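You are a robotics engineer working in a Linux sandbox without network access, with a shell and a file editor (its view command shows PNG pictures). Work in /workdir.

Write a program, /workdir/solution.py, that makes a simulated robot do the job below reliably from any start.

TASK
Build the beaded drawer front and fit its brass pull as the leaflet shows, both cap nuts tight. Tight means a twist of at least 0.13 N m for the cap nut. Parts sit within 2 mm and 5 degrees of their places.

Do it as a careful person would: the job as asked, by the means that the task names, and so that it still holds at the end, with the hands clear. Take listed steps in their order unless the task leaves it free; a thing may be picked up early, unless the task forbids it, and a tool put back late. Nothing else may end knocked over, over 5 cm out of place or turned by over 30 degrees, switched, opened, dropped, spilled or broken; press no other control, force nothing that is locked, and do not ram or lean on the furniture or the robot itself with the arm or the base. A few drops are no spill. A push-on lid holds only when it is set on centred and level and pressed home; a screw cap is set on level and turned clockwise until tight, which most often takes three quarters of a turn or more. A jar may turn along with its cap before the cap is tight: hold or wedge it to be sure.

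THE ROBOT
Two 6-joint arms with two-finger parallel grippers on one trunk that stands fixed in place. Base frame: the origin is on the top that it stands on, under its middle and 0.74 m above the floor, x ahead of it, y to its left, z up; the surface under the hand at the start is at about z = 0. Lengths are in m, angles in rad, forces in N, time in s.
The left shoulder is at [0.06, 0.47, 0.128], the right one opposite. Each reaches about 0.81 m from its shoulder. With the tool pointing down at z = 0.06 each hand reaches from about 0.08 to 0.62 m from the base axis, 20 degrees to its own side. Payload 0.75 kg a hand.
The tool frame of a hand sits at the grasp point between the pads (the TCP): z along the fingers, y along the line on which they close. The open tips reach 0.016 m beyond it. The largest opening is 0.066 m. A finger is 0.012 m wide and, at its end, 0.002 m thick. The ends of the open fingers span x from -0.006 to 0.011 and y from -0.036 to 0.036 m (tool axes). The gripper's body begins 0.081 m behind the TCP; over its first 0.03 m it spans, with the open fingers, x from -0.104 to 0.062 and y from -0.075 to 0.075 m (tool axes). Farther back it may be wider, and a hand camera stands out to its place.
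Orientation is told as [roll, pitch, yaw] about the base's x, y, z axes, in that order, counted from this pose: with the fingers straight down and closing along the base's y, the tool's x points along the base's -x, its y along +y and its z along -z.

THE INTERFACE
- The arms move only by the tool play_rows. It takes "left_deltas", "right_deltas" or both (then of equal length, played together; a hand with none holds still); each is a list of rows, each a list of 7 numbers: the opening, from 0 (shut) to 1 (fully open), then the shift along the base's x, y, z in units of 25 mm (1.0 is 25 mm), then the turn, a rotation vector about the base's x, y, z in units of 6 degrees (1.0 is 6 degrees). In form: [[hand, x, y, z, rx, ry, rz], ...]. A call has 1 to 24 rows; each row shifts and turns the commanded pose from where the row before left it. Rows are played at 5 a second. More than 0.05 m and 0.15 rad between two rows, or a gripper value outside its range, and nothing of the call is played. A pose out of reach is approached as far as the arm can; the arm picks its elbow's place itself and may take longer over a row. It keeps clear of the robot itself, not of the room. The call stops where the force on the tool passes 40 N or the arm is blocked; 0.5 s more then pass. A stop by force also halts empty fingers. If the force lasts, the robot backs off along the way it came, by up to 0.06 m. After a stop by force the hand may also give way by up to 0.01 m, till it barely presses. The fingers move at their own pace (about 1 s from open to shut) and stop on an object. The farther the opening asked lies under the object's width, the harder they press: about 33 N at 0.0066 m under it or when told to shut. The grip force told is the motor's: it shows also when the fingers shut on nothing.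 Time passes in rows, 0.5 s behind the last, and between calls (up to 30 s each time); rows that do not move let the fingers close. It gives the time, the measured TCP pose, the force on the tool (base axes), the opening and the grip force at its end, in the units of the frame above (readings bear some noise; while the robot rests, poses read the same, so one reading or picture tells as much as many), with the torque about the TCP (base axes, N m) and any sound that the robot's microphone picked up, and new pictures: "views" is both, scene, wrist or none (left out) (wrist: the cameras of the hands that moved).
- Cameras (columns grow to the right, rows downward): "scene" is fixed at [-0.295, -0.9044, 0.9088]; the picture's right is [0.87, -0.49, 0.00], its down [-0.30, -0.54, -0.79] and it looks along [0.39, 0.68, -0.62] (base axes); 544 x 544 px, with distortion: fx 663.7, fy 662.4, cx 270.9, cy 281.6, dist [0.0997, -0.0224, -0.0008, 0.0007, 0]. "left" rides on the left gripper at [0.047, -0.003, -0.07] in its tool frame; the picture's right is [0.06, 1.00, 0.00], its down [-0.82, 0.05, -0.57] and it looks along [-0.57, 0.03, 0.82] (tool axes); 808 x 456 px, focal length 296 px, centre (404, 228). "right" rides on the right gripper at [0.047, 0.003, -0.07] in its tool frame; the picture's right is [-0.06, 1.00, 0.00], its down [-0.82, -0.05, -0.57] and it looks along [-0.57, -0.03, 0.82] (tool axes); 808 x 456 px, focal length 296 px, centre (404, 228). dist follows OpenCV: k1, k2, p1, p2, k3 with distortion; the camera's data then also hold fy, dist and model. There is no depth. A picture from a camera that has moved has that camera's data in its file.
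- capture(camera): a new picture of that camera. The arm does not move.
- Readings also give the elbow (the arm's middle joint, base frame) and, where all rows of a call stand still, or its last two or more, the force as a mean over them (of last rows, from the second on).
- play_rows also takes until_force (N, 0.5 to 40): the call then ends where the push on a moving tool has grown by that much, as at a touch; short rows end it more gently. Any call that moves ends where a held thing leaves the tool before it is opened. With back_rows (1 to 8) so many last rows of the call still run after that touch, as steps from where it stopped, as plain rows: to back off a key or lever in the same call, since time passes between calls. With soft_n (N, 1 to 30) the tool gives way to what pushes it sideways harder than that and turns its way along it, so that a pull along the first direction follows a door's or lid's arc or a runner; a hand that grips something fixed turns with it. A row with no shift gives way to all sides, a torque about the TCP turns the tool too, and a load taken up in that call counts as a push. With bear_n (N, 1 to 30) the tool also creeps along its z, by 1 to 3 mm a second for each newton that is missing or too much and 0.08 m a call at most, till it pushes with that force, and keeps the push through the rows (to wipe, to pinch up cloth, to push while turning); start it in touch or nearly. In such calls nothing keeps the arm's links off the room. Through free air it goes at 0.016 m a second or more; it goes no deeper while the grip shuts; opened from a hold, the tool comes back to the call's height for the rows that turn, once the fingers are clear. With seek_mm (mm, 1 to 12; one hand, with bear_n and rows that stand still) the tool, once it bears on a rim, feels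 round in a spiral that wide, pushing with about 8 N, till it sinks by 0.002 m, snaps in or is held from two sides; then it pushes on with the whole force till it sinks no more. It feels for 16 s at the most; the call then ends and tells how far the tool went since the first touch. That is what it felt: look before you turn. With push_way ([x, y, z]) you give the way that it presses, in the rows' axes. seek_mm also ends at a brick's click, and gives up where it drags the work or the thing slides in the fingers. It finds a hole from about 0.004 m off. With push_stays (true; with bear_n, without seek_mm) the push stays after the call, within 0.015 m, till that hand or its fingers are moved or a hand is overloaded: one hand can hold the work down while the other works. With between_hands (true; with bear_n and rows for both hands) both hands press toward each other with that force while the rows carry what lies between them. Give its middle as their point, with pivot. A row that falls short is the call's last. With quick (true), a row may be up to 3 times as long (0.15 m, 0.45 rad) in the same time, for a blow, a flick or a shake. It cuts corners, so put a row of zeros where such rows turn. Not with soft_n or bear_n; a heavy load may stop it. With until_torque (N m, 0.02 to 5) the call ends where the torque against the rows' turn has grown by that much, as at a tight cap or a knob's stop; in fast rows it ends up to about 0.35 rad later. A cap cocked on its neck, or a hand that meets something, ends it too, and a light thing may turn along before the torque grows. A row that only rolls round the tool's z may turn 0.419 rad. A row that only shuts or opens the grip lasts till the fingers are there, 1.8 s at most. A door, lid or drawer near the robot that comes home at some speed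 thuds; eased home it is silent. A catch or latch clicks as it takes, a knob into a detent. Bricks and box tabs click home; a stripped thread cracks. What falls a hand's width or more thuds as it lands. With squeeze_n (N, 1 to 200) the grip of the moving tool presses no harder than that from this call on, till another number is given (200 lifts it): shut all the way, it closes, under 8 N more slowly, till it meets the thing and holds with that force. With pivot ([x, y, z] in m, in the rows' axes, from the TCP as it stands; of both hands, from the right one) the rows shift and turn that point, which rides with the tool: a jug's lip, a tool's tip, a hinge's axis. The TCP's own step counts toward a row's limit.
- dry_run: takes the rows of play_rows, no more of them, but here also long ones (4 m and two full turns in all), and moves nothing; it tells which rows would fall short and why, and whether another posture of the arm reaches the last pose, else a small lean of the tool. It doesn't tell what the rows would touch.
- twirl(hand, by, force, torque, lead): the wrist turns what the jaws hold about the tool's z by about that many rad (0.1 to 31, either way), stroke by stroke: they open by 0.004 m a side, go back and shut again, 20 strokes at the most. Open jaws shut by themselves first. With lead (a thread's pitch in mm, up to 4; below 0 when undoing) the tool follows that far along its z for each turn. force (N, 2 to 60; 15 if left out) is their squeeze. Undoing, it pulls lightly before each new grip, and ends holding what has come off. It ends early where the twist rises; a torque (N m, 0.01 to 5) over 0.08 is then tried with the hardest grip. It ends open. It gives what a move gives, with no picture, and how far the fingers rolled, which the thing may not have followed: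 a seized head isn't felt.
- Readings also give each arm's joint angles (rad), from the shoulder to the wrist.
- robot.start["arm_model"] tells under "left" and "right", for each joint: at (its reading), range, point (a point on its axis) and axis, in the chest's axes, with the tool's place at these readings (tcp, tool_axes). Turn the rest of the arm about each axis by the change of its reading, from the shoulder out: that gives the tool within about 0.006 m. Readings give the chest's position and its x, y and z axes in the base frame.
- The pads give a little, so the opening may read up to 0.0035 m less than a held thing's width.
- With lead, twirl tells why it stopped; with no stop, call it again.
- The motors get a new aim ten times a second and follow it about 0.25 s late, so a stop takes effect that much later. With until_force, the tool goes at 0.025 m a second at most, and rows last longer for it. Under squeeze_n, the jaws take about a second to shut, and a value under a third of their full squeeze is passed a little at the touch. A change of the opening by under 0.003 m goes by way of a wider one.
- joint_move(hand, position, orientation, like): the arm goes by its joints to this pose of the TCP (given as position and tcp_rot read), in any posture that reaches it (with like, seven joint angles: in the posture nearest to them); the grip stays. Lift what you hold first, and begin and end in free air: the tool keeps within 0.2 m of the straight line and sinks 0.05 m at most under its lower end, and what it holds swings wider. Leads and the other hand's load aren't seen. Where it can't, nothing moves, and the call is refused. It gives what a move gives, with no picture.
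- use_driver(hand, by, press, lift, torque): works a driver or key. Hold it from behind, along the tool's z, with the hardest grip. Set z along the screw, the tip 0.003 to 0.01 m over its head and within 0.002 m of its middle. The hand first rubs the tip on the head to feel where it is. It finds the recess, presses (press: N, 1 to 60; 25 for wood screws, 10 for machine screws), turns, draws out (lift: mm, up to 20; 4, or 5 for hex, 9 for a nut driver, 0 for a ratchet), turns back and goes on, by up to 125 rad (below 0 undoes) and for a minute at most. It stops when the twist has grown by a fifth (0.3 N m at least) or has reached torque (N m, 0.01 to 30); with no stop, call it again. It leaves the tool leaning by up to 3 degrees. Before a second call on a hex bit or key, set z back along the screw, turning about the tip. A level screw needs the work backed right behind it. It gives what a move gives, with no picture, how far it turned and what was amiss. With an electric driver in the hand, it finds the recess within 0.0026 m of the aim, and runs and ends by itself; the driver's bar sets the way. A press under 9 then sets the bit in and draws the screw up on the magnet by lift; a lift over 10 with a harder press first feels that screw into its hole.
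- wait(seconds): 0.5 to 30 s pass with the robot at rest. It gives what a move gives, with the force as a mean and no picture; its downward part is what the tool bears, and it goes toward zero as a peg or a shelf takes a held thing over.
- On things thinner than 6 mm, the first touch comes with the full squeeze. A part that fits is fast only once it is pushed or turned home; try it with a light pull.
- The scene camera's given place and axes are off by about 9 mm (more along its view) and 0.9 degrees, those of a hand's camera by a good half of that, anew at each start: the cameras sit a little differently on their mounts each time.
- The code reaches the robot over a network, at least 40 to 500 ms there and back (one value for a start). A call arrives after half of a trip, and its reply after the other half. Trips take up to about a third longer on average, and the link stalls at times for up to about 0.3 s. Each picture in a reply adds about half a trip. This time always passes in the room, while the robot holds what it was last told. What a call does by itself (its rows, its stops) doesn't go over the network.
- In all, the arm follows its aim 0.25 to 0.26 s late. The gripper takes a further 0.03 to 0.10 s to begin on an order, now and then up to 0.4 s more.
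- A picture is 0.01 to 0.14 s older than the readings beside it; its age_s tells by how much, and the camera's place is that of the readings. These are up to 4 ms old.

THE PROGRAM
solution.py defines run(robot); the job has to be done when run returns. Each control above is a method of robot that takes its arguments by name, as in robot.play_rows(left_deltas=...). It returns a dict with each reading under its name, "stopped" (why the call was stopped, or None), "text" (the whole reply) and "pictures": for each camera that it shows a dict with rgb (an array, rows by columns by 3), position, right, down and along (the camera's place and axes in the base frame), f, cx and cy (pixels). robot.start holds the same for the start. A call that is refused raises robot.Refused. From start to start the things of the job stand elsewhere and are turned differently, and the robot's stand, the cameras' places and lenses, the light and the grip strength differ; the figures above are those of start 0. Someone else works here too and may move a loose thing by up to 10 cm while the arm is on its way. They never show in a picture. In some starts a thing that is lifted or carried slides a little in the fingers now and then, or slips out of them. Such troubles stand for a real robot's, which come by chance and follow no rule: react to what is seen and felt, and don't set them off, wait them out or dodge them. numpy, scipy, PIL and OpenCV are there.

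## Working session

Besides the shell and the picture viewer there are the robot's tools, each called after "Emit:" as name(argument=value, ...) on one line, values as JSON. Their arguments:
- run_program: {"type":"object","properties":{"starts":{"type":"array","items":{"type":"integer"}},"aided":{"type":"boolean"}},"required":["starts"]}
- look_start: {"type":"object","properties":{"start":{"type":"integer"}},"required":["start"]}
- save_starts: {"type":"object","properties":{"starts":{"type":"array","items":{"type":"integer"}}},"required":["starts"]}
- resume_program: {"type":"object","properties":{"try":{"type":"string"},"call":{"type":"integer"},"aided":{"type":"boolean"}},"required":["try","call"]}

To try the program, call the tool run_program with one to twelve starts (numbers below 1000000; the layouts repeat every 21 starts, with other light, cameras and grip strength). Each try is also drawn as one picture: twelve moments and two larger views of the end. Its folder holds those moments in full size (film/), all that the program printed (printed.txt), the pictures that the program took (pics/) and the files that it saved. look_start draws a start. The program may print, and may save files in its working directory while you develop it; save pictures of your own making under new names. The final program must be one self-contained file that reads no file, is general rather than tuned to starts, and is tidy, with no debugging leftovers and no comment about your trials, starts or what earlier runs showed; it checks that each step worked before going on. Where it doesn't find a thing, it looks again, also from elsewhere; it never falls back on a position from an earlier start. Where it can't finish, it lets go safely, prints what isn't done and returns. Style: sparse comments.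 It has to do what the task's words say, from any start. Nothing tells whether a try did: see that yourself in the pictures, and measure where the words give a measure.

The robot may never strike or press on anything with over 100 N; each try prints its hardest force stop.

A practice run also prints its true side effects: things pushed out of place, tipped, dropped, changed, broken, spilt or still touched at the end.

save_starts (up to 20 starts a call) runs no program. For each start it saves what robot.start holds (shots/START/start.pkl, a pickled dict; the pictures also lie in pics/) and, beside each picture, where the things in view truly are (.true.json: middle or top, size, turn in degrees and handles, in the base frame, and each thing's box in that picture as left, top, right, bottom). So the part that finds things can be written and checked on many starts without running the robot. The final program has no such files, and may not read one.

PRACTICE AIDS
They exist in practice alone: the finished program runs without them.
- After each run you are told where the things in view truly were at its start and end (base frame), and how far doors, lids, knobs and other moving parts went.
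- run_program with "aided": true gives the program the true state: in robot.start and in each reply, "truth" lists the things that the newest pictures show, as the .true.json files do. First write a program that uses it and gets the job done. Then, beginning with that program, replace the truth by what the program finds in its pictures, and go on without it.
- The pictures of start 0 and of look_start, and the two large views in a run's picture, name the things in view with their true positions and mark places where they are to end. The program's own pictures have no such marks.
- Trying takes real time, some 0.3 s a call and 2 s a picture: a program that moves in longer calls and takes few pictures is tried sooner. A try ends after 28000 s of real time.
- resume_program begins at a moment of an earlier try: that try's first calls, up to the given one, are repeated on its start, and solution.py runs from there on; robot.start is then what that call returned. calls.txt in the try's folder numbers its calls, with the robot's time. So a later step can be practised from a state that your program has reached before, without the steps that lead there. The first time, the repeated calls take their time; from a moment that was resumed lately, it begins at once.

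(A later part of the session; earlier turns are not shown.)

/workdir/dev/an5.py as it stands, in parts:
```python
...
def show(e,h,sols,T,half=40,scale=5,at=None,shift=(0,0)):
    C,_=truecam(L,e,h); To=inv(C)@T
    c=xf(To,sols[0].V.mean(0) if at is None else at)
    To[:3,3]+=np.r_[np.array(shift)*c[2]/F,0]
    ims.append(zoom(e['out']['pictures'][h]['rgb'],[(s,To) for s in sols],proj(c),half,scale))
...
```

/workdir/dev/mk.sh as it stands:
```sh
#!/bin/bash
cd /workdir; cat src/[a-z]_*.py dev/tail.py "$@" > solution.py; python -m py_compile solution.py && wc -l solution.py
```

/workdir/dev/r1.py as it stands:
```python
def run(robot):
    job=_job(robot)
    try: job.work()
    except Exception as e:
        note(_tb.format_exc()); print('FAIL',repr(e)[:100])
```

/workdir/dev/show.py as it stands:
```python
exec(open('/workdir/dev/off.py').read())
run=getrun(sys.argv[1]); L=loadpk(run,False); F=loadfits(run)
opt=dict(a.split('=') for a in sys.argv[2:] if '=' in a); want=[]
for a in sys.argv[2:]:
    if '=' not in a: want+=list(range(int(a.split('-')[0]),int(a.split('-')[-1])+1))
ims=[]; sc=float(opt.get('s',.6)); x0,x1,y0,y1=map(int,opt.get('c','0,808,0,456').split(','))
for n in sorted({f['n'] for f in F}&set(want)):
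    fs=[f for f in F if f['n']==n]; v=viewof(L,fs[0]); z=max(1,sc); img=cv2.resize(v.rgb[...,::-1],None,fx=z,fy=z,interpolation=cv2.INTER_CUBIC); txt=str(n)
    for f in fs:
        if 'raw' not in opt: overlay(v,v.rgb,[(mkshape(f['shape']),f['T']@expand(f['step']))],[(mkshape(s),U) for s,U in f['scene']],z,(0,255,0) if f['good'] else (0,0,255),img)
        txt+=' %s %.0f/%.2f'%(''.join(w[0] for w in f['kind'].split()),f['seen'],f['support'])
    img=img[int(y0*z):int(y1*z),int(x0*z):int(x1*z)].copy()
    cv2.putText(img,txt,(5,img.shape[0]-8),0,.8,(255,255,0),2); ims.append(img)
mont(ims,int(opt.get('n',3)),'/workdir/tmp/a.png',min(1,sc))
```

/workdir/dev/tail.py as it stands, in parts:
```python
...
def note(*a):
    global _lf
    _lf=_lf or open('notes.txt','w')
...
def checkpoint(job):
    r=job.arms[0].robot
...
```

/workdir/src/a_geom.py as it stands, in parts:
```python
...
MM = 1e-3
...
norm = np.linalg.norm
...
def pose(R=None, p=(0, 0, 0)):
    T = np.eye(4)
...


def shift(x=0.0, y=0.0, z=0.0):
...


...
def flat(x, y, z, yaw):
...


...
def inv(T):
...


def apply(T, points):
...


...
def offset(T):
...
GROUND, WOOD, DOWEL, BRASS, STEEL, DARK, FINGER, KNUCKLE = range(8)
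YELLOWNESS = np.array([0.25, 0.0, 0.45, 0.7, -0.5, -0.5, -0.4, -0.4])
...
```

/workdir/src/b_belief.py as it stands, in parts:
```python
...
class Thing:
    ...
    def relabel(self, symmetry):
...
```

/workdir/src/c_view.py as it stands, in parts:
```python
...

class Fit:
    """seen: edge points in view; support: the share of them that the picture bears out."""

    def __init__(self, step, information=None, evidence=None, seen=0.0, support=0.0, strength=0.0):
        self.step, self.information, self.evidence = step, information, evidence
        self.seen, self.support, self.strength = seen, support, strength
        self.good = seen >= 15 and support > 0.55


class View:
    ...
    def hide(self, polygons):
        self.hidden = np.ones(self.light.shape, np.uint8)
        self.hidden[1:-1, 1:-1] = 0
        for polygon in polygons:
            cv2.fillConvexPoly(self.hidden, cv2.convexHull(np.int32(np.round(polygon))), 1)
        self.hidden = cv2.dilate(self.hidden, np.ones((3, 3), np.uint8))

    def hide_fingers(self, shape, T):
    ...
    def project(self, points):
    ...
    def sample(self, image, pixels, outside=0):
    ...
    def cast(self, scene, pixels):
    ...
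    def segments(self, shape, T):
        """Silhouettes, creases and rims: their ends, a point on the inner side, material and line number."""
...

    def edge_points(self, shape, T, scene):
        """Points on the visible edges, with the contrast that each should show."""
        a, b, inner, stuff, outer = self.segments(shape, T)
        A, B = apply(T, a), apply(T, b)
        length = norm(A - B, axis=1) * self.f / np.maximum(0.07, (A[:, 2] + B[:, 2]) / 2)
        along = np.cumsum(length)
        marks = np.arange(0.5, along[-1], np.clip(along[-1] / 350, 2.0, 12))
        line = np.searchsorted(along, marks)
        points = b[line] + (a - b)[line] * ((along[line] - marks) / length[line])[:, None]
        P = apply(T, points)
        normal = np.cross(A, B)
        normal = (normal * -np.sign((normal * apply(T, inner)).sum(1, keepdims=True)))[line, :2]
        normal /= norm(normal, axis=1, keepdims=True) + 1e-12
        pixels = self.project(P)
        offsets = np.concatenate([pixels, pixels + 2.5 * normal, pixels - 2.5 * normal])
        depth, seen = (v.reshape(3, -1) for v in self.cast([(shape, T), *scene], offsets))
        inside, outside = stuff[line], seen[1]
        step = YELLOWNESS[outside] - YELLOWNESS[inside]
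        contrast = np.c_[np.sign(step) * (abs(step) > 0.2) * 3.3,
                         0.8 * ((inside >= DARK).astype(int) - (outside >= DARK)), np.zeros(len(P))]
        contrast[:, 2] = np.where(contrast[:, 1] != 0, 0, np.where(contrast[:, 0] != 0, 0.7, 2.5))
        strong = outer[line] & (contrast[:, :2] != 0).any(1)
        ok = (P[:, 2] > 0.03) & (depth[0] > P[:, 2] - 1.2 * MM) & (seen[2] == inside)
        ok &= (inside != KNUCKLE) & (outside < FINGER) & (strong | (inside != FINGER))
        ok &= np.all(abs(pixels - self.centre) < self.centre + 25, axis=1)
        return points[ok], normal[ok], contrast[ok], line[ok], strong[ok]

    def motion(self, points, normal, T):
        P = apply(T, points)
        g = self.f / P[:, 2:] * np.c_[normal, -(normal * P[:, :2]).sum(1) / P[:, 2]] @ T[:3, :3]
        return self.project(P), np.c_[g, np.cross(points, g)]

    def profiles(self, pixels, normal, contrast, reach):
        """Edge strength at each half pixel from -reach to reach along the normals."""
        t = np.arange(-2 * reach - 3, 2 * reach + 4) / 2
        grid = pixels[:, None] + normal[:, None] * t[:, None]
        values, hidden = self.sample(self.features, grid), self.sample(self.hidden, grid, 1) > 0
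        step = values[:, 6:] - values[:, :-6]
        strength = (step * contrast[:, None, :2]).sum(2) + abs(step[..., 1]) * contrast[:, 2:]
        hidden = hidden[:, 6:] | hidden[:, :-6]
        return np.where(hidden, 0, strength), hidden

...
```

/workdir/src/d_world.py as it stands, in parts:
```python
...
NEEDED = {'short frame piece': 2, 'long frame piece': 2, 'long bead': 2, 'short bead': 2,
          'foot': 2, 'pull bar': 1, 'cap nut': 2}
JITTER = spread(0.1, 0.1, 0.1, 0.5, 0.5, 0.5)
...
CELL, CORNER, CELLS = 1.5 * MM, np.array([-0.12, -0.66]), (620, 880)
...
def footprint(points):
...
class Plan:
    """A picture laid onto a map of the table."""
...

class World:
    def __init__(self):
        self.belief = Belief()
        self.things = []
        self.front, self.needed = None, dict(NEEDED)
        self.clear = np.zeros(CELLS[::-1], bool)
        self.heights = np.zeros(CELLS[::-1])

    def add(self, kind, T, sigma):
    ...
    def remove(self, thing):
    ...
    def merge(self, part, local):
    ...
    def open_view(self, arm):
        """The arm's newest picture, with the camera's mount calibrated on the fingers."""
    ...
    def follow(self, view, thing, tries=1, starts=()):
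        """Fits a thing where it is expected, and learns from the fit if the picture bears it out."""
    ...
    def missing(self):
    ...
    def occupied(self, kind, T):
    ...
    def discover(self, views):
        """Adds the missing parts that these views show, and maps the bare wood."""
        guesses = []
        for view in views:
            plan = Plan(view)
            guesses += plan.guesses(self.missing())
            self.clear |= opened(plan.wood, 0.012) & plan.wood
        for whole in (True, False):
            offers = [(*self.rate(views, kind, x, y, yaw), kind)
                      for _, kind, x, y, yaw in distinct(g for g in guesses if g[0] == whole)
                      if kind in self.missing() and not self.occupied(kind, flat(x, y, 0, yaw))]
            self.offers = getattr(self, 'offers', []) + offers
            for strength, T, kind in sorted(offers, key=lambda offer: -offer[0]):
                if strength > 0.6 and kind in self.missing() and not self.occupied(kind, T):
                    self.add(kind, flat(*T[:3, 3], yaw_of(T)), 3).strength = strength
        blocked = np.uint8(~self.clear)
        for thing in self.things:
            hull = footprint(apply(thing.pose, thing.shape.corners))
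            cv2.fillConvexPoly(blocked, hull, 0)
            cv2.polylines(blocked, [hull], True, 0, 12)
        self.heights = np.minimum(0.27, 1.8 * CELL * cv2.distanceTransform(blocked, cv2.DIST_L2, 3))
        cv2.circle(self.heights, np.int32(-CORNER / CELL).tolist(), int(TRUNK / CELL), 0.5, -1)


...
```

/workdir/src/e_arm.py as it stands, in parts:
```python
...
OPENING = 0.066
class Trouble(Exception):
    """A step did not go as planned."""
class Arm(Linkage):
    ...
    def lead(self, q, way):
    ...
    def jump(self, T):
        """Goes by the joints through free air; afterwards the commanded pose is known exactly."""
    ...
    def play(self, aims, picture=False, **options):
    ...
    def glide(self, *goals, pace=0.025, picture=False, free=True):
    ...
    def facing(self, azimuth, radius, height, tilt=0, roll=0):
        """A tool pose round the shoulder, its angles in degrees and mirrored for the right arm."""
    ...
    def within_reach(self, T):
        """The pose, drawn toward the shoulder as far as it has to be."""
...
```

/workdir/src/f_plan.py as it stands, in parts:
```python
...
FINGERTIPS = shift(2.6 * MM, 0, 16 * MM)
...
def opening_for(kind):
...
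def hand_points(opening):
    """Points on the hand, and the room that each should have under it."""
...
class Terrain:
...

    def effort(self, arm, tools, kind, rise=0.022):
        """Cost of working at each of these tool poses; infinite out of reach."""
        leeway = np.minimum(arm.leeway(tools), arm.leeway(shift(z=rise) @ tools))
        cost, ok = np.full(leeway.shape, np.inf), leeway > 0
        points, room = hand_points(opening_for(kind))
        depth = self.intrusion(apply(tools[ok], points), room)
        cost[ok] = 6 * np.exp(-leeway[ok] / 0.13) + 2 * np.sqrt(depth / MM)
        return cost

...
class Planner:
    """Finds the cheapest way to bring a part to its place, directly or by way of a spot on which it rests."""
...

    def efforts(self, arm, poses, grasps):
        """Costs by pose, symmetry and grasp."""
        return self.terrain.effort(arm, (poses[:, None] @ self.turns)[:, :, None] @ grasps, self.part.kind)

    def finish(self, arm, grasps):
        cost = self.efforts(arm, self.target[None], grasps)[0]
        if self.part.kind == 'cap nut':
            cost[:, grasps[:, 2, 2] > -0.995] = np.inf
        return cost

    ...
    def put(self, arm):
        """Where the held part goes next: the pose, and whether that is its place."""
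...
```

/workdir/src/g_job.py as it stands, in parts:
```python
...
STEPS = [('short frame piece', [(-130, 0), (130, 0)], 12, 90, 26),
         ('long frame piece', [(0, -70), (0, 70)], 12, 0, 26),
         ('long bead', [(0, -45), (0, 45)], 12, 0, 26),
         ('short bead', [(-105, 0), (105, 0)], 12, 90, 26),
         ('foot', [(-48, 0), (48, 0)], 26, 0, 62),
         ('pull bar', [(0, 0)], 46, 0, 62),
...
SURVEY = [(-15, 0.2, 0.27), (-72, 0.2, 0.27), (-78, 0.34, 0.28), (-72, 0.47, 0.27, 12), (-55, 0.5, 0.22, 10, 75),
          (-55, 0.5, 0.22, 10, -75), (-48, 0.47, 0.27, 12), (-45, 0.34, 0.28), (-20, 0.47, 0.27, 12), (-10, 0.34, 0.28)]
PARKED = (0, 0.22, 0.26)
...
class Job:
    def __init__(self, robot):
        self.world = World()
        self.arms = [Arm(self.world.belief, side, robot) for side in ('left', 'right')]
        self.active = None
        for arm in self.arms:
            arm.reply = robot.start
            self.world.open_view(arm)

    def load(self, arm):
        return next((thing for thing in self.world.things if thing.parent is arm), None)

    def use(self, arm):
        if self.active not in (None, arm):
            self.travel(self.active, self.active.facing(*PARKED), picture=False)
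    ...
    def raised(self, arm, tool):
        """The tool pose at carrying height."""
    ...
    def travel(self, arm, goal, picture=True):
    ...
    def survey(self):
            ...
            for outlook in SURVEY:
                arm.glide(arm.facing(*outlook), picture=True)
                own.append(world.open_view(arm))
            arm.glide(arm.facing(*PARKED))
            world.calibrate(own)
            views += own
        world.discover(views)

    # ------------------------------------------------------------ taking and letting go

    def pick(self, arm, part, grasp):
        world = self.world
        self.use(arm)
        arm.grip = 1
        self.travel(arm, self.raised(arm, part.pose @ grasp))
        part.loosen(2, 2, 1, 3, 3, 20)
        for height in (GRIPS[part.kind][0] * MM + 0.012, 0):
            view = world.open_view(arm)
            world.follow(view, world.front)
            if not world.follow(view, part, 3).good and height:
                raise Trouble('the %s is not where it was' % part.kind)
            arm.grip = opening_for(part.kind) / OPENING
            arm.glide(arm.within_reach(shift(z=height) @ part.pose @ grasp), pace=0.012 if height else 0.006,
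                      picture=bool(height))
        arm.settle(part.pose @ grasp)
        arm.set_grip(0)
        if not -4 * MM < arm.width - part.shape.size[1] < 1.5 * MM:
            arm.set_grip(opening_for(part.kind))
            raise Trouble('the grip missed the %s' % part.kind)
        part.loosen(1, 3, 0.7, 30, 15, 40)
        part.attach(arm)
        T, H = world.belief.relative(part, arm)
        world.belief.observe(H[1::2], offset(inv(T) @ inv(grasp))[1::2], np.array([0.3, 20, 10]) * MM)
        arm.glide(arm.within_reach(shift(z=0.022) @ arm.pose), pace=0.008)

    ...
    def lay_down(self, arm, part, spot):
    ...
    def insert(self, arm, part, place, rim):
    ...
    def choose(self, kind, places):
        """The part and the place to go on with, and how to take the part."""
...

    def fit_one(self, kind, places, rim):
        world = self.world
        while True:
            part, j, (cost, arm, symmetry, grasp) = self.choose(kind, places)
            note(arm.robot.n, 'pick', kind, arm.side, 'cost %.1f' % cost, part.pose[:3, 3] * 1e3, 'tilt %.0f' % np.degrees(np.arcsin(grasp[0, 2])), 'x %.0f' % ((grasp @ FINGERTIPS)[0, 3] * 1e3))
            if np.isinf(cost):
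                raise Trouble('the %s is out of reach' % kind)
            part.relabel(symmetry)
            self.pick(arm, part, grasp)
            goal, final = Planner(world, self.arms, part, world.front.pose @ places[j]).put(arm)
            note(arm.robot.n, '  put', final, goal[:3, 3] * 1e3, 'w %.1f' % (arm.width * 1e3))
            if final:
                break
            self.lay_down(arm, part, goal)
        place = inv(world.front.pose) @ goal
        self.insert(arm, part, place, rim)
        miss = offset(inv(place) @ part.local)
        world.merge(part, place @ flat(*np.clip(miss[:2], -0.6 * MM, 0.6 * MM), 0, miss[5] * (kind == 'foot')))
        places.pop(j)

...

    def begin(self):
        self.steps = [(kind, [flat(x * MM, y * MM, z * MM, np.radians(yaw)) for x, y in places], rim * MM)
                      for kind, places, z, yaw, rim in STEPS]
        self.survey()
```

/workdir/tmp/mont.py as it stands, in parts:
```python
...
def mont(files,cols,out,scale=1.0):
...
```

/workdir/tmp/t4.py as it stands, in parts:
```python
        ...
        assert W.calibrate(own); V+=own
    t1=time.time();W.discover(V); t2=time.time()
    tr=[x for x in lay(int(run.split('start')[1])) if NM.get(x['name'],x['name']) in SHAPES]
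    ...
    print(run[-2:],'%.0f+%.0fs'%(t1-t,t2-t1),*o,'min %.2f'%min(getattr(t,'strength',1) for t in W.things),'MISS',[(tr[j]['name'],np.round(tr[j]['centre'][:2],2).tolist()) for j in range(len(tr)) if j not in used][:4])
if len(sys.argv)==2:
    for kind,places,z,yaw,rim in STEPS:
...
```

View /workdir/tmp/a.png

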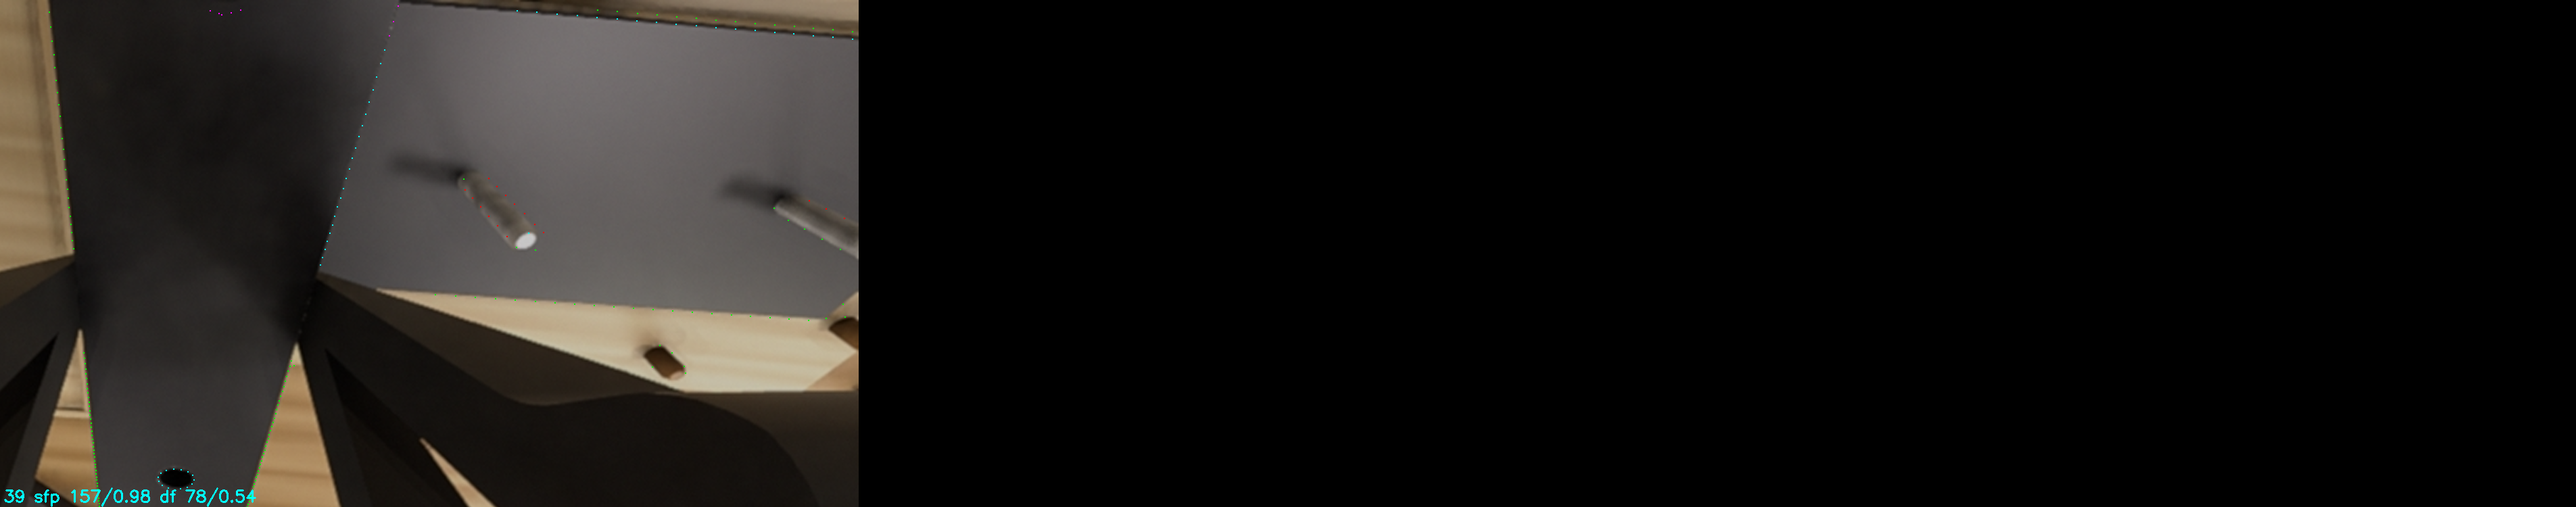

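```bash
cd /workdir && python - <<'E'
s=open('src/c_view.py').read()
a=s.index('    def edge_points('); b=s.index('    def motion(')
s=s[:a]+'''    def edge_points(self, shape, T, scene):
        """Points on the visible edges, with the contrast that each should show."""
        a, b, inner, stuff, outer = self.segments(shape, T)
        A, B = apply(T, a), apply(T, b)
        length = norm(A - B, axis=1) * self.f / np.maximum(0.09, (A[:, 2] + B[:, 2]) / 2)
        along = np.cumsum(length)
        marks = np.arange(0.5, along[-1], 2.0)
        line = np.searchsorted(along, marks)
        points = b[line] + (a - b)[line] * ((along[line] - marks) / length[line])[:, None]
        P = apply(T, points)
        pixels = self.project(P)
        shown = (P[:, 2] > 0.03) & np.all(abs(pixels - self.centre) < self.centre + 20, axis=1)
        if shown.any():
            shown[shown] = self.sample(self.buried, pixels[None, shown])[0] == 0
        long = (norm(a - b, axis=1) > 0.04)[line]
        keep = np.concatenate([group[::1 + len(group) // 220]
                               for group in (np.flatnonzero(shown & long), np.flatnonzero(shown & ~long))])
        points, P, pixels, line = points[keep], P[keep], pixels[keep], line[keep]
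        normal = np.cross(A, B)
        normal = (normal * -np.sign((normal * apply(T, inner)).sum(1, keepdims=True)))[line, :2]
        normal /= norm(normal, axis=1, keepdims=True) + 1e-12
        offsets = np.concatenate([pixels, pixels + 2.5 * normal, pixels - 2.5 * normal])
        depth, seen = (v.reshape(3, -1) for v in self.cast([(shape, T), *scene], offsets))
        inside, outside = stuff[line], seen[1]
        contrast = CONTRAST[inside, outside]
        strong = outer[line] & (contrast[:, :2] != 0).any(1)
        ok = (depth[0] > P[:, 2] - 1.2 * MM) & (seen[2] == inside)
        ok &= (inside != KNUCKLE) & (outside < FINGER) & (strong | (inside != FINGER))
        return points[ok], normal[ok], contrast[ok], line[ok], strong[ok]

'''+s[b:]
s=s.replace("strength = (step * contrast[:, None, :2]).sum(2) + abs(step[..., 1]) * contrast[:, 2:]","strength = (step * contrast[:, None, :2] + abs(step) * contrast[:, None, 2:]).sum(2)")
s=s.replace('''        self.hidden = cv2.dilate(self.hidden, np.ones((3, 3), np.uint8))
''','''        self.buried = cv2.erode(self.hidden, np.ones((25, 25), np.uint8))
        self.hidden = cv2.dilate(self.hidden, np.ones((3, 3), np.uint8))
''')
s=s.replace('''class Fit:''','''def expected_contrast(inside, outside):
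    """Weights for the steps in yellowness and in lightness across an edge: with their signs, then without."""
    if STEEL in (inside, outside) and {inside, outside} <= {STEEL, DARK}:
        return 0, 0, 2.5, 2.0
    step = YELLOWNESS[outside] - YELLOWNESS[inside]
    yellow, light = 3.3 * np.sign(step) * (abs(step) > 0.2), 0.8 * ((inside >= DARK) - (outside >= DARK))
    return yellow, light, 0, 0 if light else 0.7 if yellow else 2.5


CONTRAST = np.array([[expected_contrast(i, o) for o in range(8)] for i in range(8)])


class Fit:''')
open('src/c_view.py','w').write(s)
s=open('dev/show.py').read()
s=s.replace("mont(ims,int(opt.get('n',3))","mont(ims,min(len(ims),int(opt.get('n',3)))")
open('dev/show.py','w').write(s)
s=open('tmp/t4.py').read()
s=s.replace("    t1=time.time();W.discover(V)","    if 'ORTHO' in globals(): break\n    t1=time.time();W.discover(V)").replace("if len(sys.argv)==2:","if len(sys.argv)==2 and 'ORTHO' not in globals():")
open('tmp/t4.py','w').write(s)
E
cat > tmp/t5.py <<'E'
import sys
ORTHO=1; ims=[]
for S in sys.argv[1:]:
    sys.argv=['',S]; exec(open('/workdir/tmp/t4.py').read())
    bb=[x for x in lay(int(S)) if x['name']=='pull bar'][0]['centre']
    i,j=((np.array(bb[:2])+[.03,0]-CORNER)/CELL).astype(int); cut=lambda A:A[j-100:j+100,i-100:i+100].T[::-1,::-1]
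    Ps=[Plan(v) for v in V]; Ps=sorted(Ps,key=lambda p:-cut(p.shown).sum())[:8]
    st=np.array([np.where(cut(p.shown),cut(p.yellow),np.nan) for p in Ps])
    ims+=[cv2.cvtColor(np.uint8(np.clip(np.nan_to_num(a,nan=-1)*150+100,0,255)),8) for a in [*st[:6],np.nanmedian(st,0)]]
mont(ims,7,'tmp/a.png',1)
E
OMP_NUM_THREADS=1 python tmp/t5.py 20 12 19 1 2>&1 | grep -v -i 'warn\|ims+='
```

```text
(no output)
```

View /workdir/tmp/a.png

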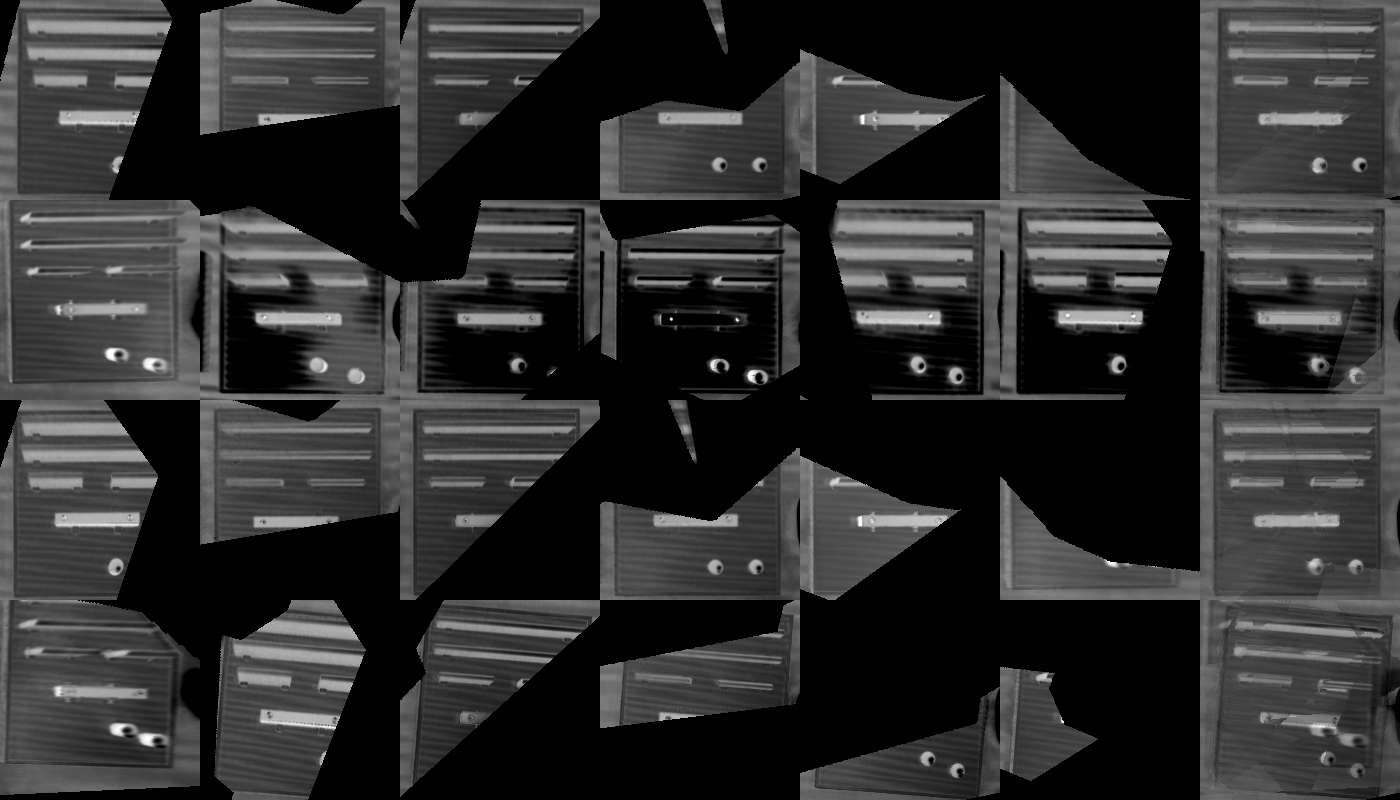

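```bash
cd /workdir && python - <<'E'
s=open('src/g_job.py').read()
s=s.replace('''            if not world.follow(view, part, 3).good and height:
                raise Trouble('the %s is not where it was' % part.kind)
            arm.grip = opening_for(part.kind) / OPENING
''','''            if not world.follow(view, part, 3).good:
                self.lose(part)
            arm.grip = opening_for(part.kind) / OPENING
''')
s=s.replace('''    # ------------------------------------------------------------ taking and letting go
''','''    def lose(self, part):
        self.last_seen[part.kind] = part.pose[:3, 3]
        self.world.remove(part)
        raise Trouble('the %s is not where it was' % part.kind)

    def look_around(self, point):
        arm = min(self.arms, key=lambda arm: norm(arm.shoulder - point) - 0.1 * (arm is self.active))
        self.use(arm)
        x, y = (point - arm.shoulder)[:2]
        azimuth, radius = np.degrees(np.arctan2(y, x)) * np.sign(arm.shoulder[1]), np.hypot(x, y)
        arm.grip, views = 0, []
        for aside, back, roll in ((0, 0.1, 0), (6, 0.02, 60), (-6, 0.02, -60)):
            reach = max(0.2, radius - back)
            self.travel(arm, arm.facing(azimuth + aside, min(reach, 0.5), 0.22, 200 * max(0, reach - 0.5), roll))
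            views.append(self.world.open_view(arm))
            self.world.follow(views[-1], self.world.front)
        return views

    def search(self, kind):
        world = self.world
        if kind in self.last_seen:
            world.discover(self.look_around(self.last_seen.pop(kind)))
        if not any(thing.kind == kind for thing in world.things):
            self.survey()
        for t in world.things:
            if t.kind == kind: note('  found', t.kind, t.pose[:3, 3] * 1e3, '%.2f' % t.strength)

    def recover(self):
        """Lifts the hand clear after a mishap, and checks that it still holds its load."""
        arm = self.active
        part = self.load(arm)
        arm.play([arm.lead(arm.q, 0)] * 2)
        if part and arm.width < part.shape.size[1] - 4 * MM:
            self.last_seen[part.kind] = part.pose[:3, 3]
            self.world.remove(part)
        arm.glide(arm.within_reach(shift(z=0.02) @ arm.pose), pace=0.008)
        arm.glide(self.raised(arm, arm.pose))
        arm.jump(arm.pose)

    # ------------------------------------------------------------ taking and letting go
''')
s=s.replace('''        self.active = None
''','''        self.active, self.last_seen = None, {}
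''',1)
s=s.replace('''        for arm in self.arms:
            arm.jump(arm.facing(*PARKED))
        for arm in self.arms:
            arm.grip, own = 0, []
            for outlook in SURVEY:
                arm.glide(arm.facing(*outlook), picture=True)
                own.append(world.open_view(arm))
            arm.glide(arm.facing(*PARKED))
''','''        for arm in self.arms:
            self.use(arm)
            arm.grip, own = 0, []
            for outlook in SURVEY:
                self.travel(arm, arm.facing(*outlook))
                own.append(world.open_view(arm))
''')
s=s.replace('''        self.survey()
''','''        self.survey()
''')
s=s.replace('''                      for kind, places, z, yaw, rim in STEPS]
''','''                      for kind, places, z, yaw, rim in STEPS]
        for arm in self.arms:
            arm.jump(arm.facing(*PARKED))
''')
a=s.index('    def fit_one('); b=s.index('    def begin(')
s=s[:a]+'''    def advance(self, kind, places, rim):
        """Takes a part one move nearer to one of these places."""
        world = self.world
        if not self.load(self.active):
            if not any(thing.kind == kind for thing in world.things) or kind in self.last_seen:
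                self.search(kind)
            part, self.turn, (cost, arm, symmetry, grasp) = self.choose(kind, places)
            note(arm.robot.n, 'pick', kind, arm.side, 'cost %.1f' % cost, part.pose[:3, 3] * 1e3, 'tilt %.0f' % np.degrees(np.arcsin(grasp[0, 2])), 'x %.0f' % ((grasp @ FINGERTIPS)[0, 3] * 1e3))
            if np.isinf(cost):
                raise Trouble('the %s is out of reach' % kind)
            part.relabel(symmetry)
            self.pick(arm, part, grasp)
        arm, part = self.active, self.load(self.active)
        goal, final = Planner(world, self.arms, part, world.front.pose @ places[self.turn]).put(arm)
        note(arm.robot.n, '  put', final, goal[:3, 3] * 1e3, 'w %.1f' % (arm.width * 1e3))
        if not final:
            return self.lay_down(arm, part, goal)
        place = inv(world.front.pose) @ goal
        self.insert(arm, part, place, rim)
        miss = offset(inv(place) @ part.local)
        world.merge(part, place @ flat(*np.clip(miss[:2], -0.6 * MM, 0.6 * MM), 0, miss[5] * (kind == 'foot')))
        places.pop(self.turn)

    def work(self):
        while self.steps:
            kind, places, rim = self.steps[0]
            troubles = 0
            while places:
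                checkpoint(self)
                try:
                    self.advance(kind, places, rim)
                except Trouble as trouble:
                    note(self.active.robot.n, 'TROUBLE', trouble)
                    troubles += 1
                    if troubles > 3:
                        raise
                    self.recover()
            self.steps.pop(0)

'''+s[b:]
open('src/g_job.py','w').write(s)
s=open('src/f_plan.py').read()
s=s.replace("def effort(self, arm, tools, kind, rise=0.022):","def effort(self, arm, tools, opening, rise=0.022):").replace("points, room = hand_points(opening_for(kind))\n        depth","points, room = hand_points(opening)\n        depth")
s=s.replace('''    def efforts(self, arm, poses, grasps):
        """Costs by pose, symmetry and grasp."""
        return self.terrain.effort(arm, (poses[:, None] @ self.turns)[:, :, None] @ grasps, self.part.kind)
''','''    def efforts(self, arm, poses, grasps):
        """Costs by pose, symmetry and grasp."""
        tools = (poses[:, None] @ self.turns)[:, :, None] @ grasps
        return self.terrain.effort(arm, tools, opening_for(self.part.kind))
''')
s=s.replace('''        cost = self.efforts(arm, self.target[None], grasps)[0]
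''','''        tools = (shift(z=0.008) @ self.target @ self.turns)[:, None] @ grasps
        cost = self.terrain.effort(arm, tools, self.part.shape.size[1], 0.04 if self.part.kind == 'foot' else 0.014)
''')
open('src/f_plan.py','w').write(s)
s=open('src/d_world.py').read()
a=s.index("        blocked = np.uint8(~self.clear)"); b=s.index("        self.heights = np.minimum")
s=s[:a]+'''        for thing in self.things:
            hull = footprint(apply(thing.pose, thing.shape.corners))
            cv2.polylines(cv2.fillConvexPoly(self.clear, hull, 1), [hull], True, 1, 14)
'''+s[b:]
s=s.replace("cv2.distanceTransform(blocked,","cv2.distanceTransform(1 - self.clear,").replace("self.clear = np.zeros(CELLS[::-1], bool)","self.clear = np.zeros(CELLS[::-1], np.uint8)")
s=s.replace("            self.offers = getattr(self, 'offers', []) + offers\n","            _OFFERS.extend(offers)\n").replace("class World:","_OFFERS = []\n\n\nclass World:")
s=s.replace("if kind in self.missing() and not self.occupied(kind, flat(x, y, 0, yaw))]","if kind in self.missing() and np.hypot(x, abs(y) - 0.47) < 0.74 and x < 0.7\n                      and not self.occupied(kind, flat(x, y, 0, yaw))]")
open('src/d_world.py','w').write(s)
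E
dev/mk.sh dev/r1.py
```

```text
1454 solution.py
```

Emit:
run_program(starts=[17,8,15])

```text
start 17: the program ran to its end; ended at 653 s after 286 calls; force stops 0; side effects: bead long is still touched; picture: runs/010_start17/film.png
truly, at the start (base frame, m): drawer front middle [0.28, 0.095, 0.031], turned -90.0 degrees; short frame piece middle [0.05, 0.25, 0.007], turned 146.0 degrees; long frame piece middle [0.349, 0.398, 0.013], turned -90.0 degrees; long bead middle [0.418, -0.205, 0.017], turned -90.0 degrees; short bead middle [0.338, -0.145, 0.017], turned -90.0 degrees; pull foot middle [0.079, -0.176, 0.01], turned 120.0 degrees; short frame piece middle [0.279, 0.398, 0.013], turned -90.0 degrees; long frame piece middle [0.419, 0.398, 0.013], turned -90.0 degrees; long bead middle [0.378, -0.205, 0.017], turned -90.0 degrees; short bead middle [0.338, -0.265, 0.017], turned -90.0 degrees; pull foot middle [0.519, -0.203, 0.01], turned -110.0 degrees; pull bar middle [0.28, -0.205, 0.017], turned -90.0 degrees; cap nut middle [0.212, -0.233, 0.013], turned -90.0 degrees; cap nut middle [0.212, -0.293, 0.013], turned -90.0 degrees; bead board middle [0.31, -0.205, 0.007], turned -90.0 degrees; drawer front leaflet middle [0.586, 0.05, 0.133], turned -88.0 degrees
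truly, at the end (base frame, m): drawer front middle [0.282, 0.096, 0.031], turned -90.0 degrees; short frame piece middle [0.283, 0.226, 0.019], turned 180.0 degrees; long frame piece middle [0.212, 0.096, 0.019], turned -90.0 degrees; long bead middle [0.418, -0.205, 0.017], turned -90.0 degrees; short bead middle [0.338, -0.145, 0.017], turned -90.0 degrees; pull foot middle [0.079, -0.176, 0.01], turned 120.0 degrees; short frame piece middle [0.281, -0.034, 0.019], turned -180.0 degrees; long frame piece middle [0.352, 0.095, 0.019], turned -90.0 degrees; long bead middle [0.327, 0.104, 0.03], turned 90.0 degrees; short bead middle [0.338, -0.265, 0.017], turned -90.0 degrees; pull foot middle [0.519, -0.203, 0.01], turned -110.0 degrees; pull bar middle [0.28, -0.205, 0.017], turned -90.0 degrees; cap nut middle [0.212, -0.233, 0.013], turned -90.0 degrees; cap nut middle [0.212, -0.293, 0.013], turned -90.0 degrees; blue pyjama top middle [0.274, -0.45, 0.029]; drawer front leaflet middle [0.586, 0.05, 0.133], turned -88.0 degrees
FAIL Trouble('the long bead does not go in')

start 8: the program ran to its end; ended at 568 s after 275 calls; force stops 0; side effects: bead long is still touched; picture: runs/010_start8/film.png
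truly, at the start (base frame, m): drawer front middle [0.356, 0.052, 0.031], turned -91.0 degrees; short frame piece middle [0.255, 0.345, 0.013], turned -90.0 degrees; long frame piece middle [0.059, 0.215, 0.007], turned 38.0 degrees; long bead middle [0.459, -0.264, 0.017], turned -90.0 degrees; short bead middle [0.378, -0.204, 0.017], turned -90.0 degrees; pull foot middle [0.195, 0.182, 0.01], turned 149.0 degrees; short frame piece middle [0.363, 0.358, 0.013], turned 89.0 degrees; long frame piece middle [0.465, 0.345, 0.013], turned -90.0 degrees; long bead middle [0.419, -0.264, 0.017], turned -90.0 degrees; short bead middle [0.379, -0.324, 0.017], turned -90.0 degrees; pull foot middle [0.489, -0.112, 0.01], turned 124.0 degrees; pull bar middle [0.321, -0.265, 0.017], turned -90.0 degrees; cap nut middle [0.253, -0.293, 0.013], turned -90.0 degrees; cap nut middle [0.253, -0.353, 0.013], turned -90.0 degrees; bead board middle [0.351, -0.265, 0.007], turned -90.0 degrees; blue pyjama top middle [0.324, -0.5, 0.029]
truly, at the end (base frame, m): drawer front middle [0.356, 0.054, 0.031], turned -91.0 degrees; short frame piece middle [0.355, -0.076, 0.019], turned 179.0 degrees; long frame piece middle [0.426, 0.054, 0.019], turned -91.0 degrees; long bead middle [0.311, 0.067, 0.031], turned -91.0 degrees; short bead middle [0.378, -0.204, 0.017], turned -90.0 degrees; pull foot middle [0.195, 0.182, 0.01], turned 149.0 degrees; short frame piece middle [0.358, 0.184, 0.019], turned 179.0 degrees; long frame piece middle [0.286, 0.055, 0.019], turned -91.0 degrees; long bead middle [0.419, -0.264, 0.017], turned -90.0 degrees; short bead middle [0.379, -0.324, 0.017], turned -90.0 degrees; pull foot middle [0.489, -0.112, 0.01], turned 124.0 degrees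; pull bar middle [0.321, -0.265, 0.017], turned -90.0 degrees; cap nut middle [0.253, -0.293, 0.013], turned -90.0 degrees; cap nut middle [0.253, -0.353, 0.013], turned -90.0 degrees; fingertip towel middle [0.28, 0.61, 0.023]; frame board middle [0.36, 0.345, 0.005], turned -90.0 degrees
FAIL Refused('row 1 steps farther than a row can; nothing moved')

start 15: the program ran to its end; ended at 578 s after 280 calls; force stops 0; side effects: bead long is still touched; rail is still touched; picture: runs/010_start15/film.png
truly, at the start (base frame, m): drawer front middle [0.291, 0.133, 0.031], turned -162.0 degrees; short frame piece middle [0.237, 0.446, 0.013], turned -87.0 degrees; long frame piece middle [0.377, 0.454, 0.013], turned -87.0 degrees; long bead middle [0.466, -0.169, 0.017], turned -93.0 degrees; short bead middle [0.389, -0.106, 0.017], turned -93.0 degrees; pull foot middle [0.106, -0.091, 0.01], turned -121.0 degrees; short frame piece middle [0.307, 0.45, 0.013], turned -87.0 degrees; long frame piece middle [0.446, 0.458, 0.013], turned -87.0 degrees; long bead middle [0.426, -0.168, 0.017], turned -93.0 degrees; short bead middle [0.384, -0.226, 0.017], turned -93.0 degrees; pull foot middle [0.139, -0.161, 0.01], turned 178.0 degrees; pull bar middle [0.328, -0.163, 0.017], turned -93.0 degrees; cap nut middle [0.259, -0.188, 0.013], turned -93.0 degrees; cap nut middle [0.257, -0.248, 0.013], turned -93.0 degrees; bead board middle [0.358, -0.165, 0.007], turned -93.0 degrees; drawer front leaflet middle [0.644, 0.211, 0.133], turned -96.0 degrees
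truly, at the end (base frame, m): drawer front middle [0.292, 0.135, 0.031], turned -162.0 degrees; short frame piece middle [0.168, 0.095, 0.019], turned -72.0 degrees; long frame piece middle [0.27, 0.201, 0.019], turned 18.0 degrees; long bead middle [0.301, 0.091, 0.031], turned -162.0 degrees; short bead middle [0.389, -0.106, 0.017], turned -93.0 degrees; pull foot middle [0.106, -0.091, 0.01], turned -121.0 degrees; short frame piece middle [0.416, 0.175, 0.019], turned -72.0 degrees; long frame piece middle [0.314, 0.068, 0.019], turned -162.0 degrees; long bead middle [0.426, -0.168, 0.017], turned -93.0 degrees; short bead middle [0.384, -0.226, 0.017], turned -93.0 degrees; pull foot middle [0.139, -0.161, 0.01], turned 178.0 degrees; pull bar middle [0.328, -0.163, 0.017], turned -93.0 degrees; cap nut middle [0.259, -0.188, 0.013], turned -93.0 degrees; cap nut middle [0.257, -0.248, 0.013], turned -93.0 degrees; bead board middle [0.358, -0.165, 0.007], turned -93.0 degrees; frame board middle [0.342, 0.452, 0.005], turned -87.0 degrees
FAIL Trouble('the long bead does not go in')
```

```bash
cd /workdir && cat > dev/nt.sh <<'E'
#!/bin/bash
# notes of the newest run of a start, from call $2 on, $3 lines
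r=$(ls -d /workdir/runs/*_start$1 | tail -1)
awk -v a=${2:-0} '/^[0-9]+ /{if($1>=a)p=1} p' $r/notes.txt | grep -v '^  File\|^    ' | sed 's/  */ /g; s/\[ /[/g; s/frame piece/fr/' | cut -c1-${4:-150} | head -${3:-60}
E
chmod +x dev/nt.sh; dev/nt.sh 17 70 62; python dev/show.py 17 130-175 s=.6 n=3
```

```text
77 put True [349.7 97.9 12. ] w 38.9
 hover [0.2 0.6 -0.3 2.4 1.4 -1.3] sd [0.6 0.2 0.5 7.9 4.9 2.3]
 first [1. 0. 0.2 -1.5 -0.9 -1.6]
 push [0.3 0.1 13.6 -4.7 -0.1 -1.8] 2
 push [0.3 0.4 13.4 -2.6 0. 0.3] 1
 push [0.8 0.6 9.2 -4.7 -0.2 -2. ] 0
 hover [0.7 -0.4 0.6 -2.5 -3.5 1.9] sd [0.6 0.2 0.5 6.9 3.7 2.1]
 first [0.3 0.1 -0.9 -3.9 2.3 1.8]
 push [0.1 0.3 12.7 -4.9 3.2 1.8] 2
 push [-0.6 -0.2 6.9 -8.5 9.9 -0.4] 1
 push [-0.2 -0.2 0.1 3.1 0.5 -0.7] 1
 placed True [-0.8 -0.5 0.4 -9.6 1.9 0.9]
97 t 264 cpu 31 -----
97 pick long fr left cost 0.2 [346.2 401.6 5.9] tilt 0 x 0
104 put True [209.8 96.6 12.1] w 39.1
 hover [-0.9 -0.3 -0.2 -2.2 2.7 2.4] sd [0.6 0.3 0.4 7.9 4.6 2.2]
 first [1.9 0.6 -2.7 1.1 -2.2 2.2]
 push [0.8 -0.1 -1. 5.1 -7.1 1.6] 3
 placed True [0.4 -0.1 -1.7 -2.8 -3.9 1.2]
116 t 304 cpu 32 -----
116 pick long bead right cost 0.6 [378.6 -202.2 6.5] tilt 10 x 0
124 put True [234.8 96.8 12.1] w 7.6
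 hover [0.8 0.2 -0.6 1. -2.6 -1. ] sd [3.5 0.3 1.3 15.7 13.4 4. ]
 first [-0.2 -0.2 -1.8 -1.7 5.2 0.6]
 push [-0.8 -0.4 3. -0.4 14.3 1. ] 2
 push [1. -0.1 1.6 -1.1 -3.8 -0.4] 2
 push [1.4 -0.3 1.7 -5.5 1.9 2.3] 1
 push [1.4 -0.4 1.7 -8.9 8.6 2.3] 0
 hover [0.8 0.1 1. -1.9 -3.9 0.6] sd [3.4 0.2 1.2 15.2 12.9 3.7]
 first [0.6 0.6 -1.1 0.5 3.3 1. ]
 push [0.8 -0.5 5.3 -4. 10. 0.6] 2
 push [0.6 -0.6 1.7 -2.3 -1.9 -1.5] 2
 push [0.5 -0.6 1.7 -2.2 -3.9 -1.6] 2
 push [1. -0.7 1.7 -2.3 -1.9 -1.4] 1
 push [1.8 -0.9 1.7 -4.3 -1.1 -0.6] 0
 hover [-0.2 -0.2 0.8 -0.6 5.2 -0.1] sd [3.3 0.3 1.2 14.5 12. 3.5]
 first [1.3 0.2 0.4 1. -1.7 -2.5]
 push [0.3 0.5 7.4 2.5 3.5 -2.3] 2
 push [0.3 0.4 3.1 0.1 -5.7 -3.8] 2
 push [0.5 0.2 3.1 -2. -4.9 -2. ] 2
 push [1.9 -0.2 3.2 -5.6 -9.2 -0.8] 1
 push [1.4 -0.6 3.3 -11.9 -4.7 1.5] 0
160 TROUBLE the long bead does not go in
164 t 411 cpu 34 -----
164 put True [234.8 97. 12.1] w 7.6
 hover [-0.2 0.2 -1.9 2.5 0.4 -0.8] sd [3.5 0.2 1.3 14.2 12.9 3.6]
 first [0.3 -0.1 -4. 2.2 5.4 -0.9]
 push [0.9 -0.5 3.2 -2.1 -7. 0.4] 3
 push [1.1 -0.6 3.3 -4.2 -5.1 -0.6] 3
 push [1.7 -0.7 3.2 -2.6 0. 0.1] 2
 push [1.3 -0.7 3.1 -3.1 7. 2.5] 1
 push [1.4 -0.6 2.9 -8.5 11.6 5.4] 0
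 hover [0.2 0.1 0.8 0.3 -1. 1.5] sd [3.6 0.3 1.5 14.8 16.7 4.6]
 first [-0.8 0.6 -2.7 4.5 8.4 1.8]
 push [0. 0.3 3. -0.8 -2. 0.1] 3
 push [0.5 0.1 2.9 -1.4 -8.1 1.6] 3
 push [2.2 -0.4 3. -3.2 -11.3 1.5] 2
 push [2.3 -0.5 3. -3.4 -7.3 1.8] 1
 push [1.9 -0.6 2.9 -5.7 -3.4 0.8] 0
 hover [-0.1 1. -1. 2.6 2.6 3.9] sd [3.4 0.5 1.5 14.3 13.4 3.8]
 first [1.1 -0. 1.2 -3. -2.8 3.4]
 push [1.9 -0.1 9.3 -7.4 2. 3.8] 2
```

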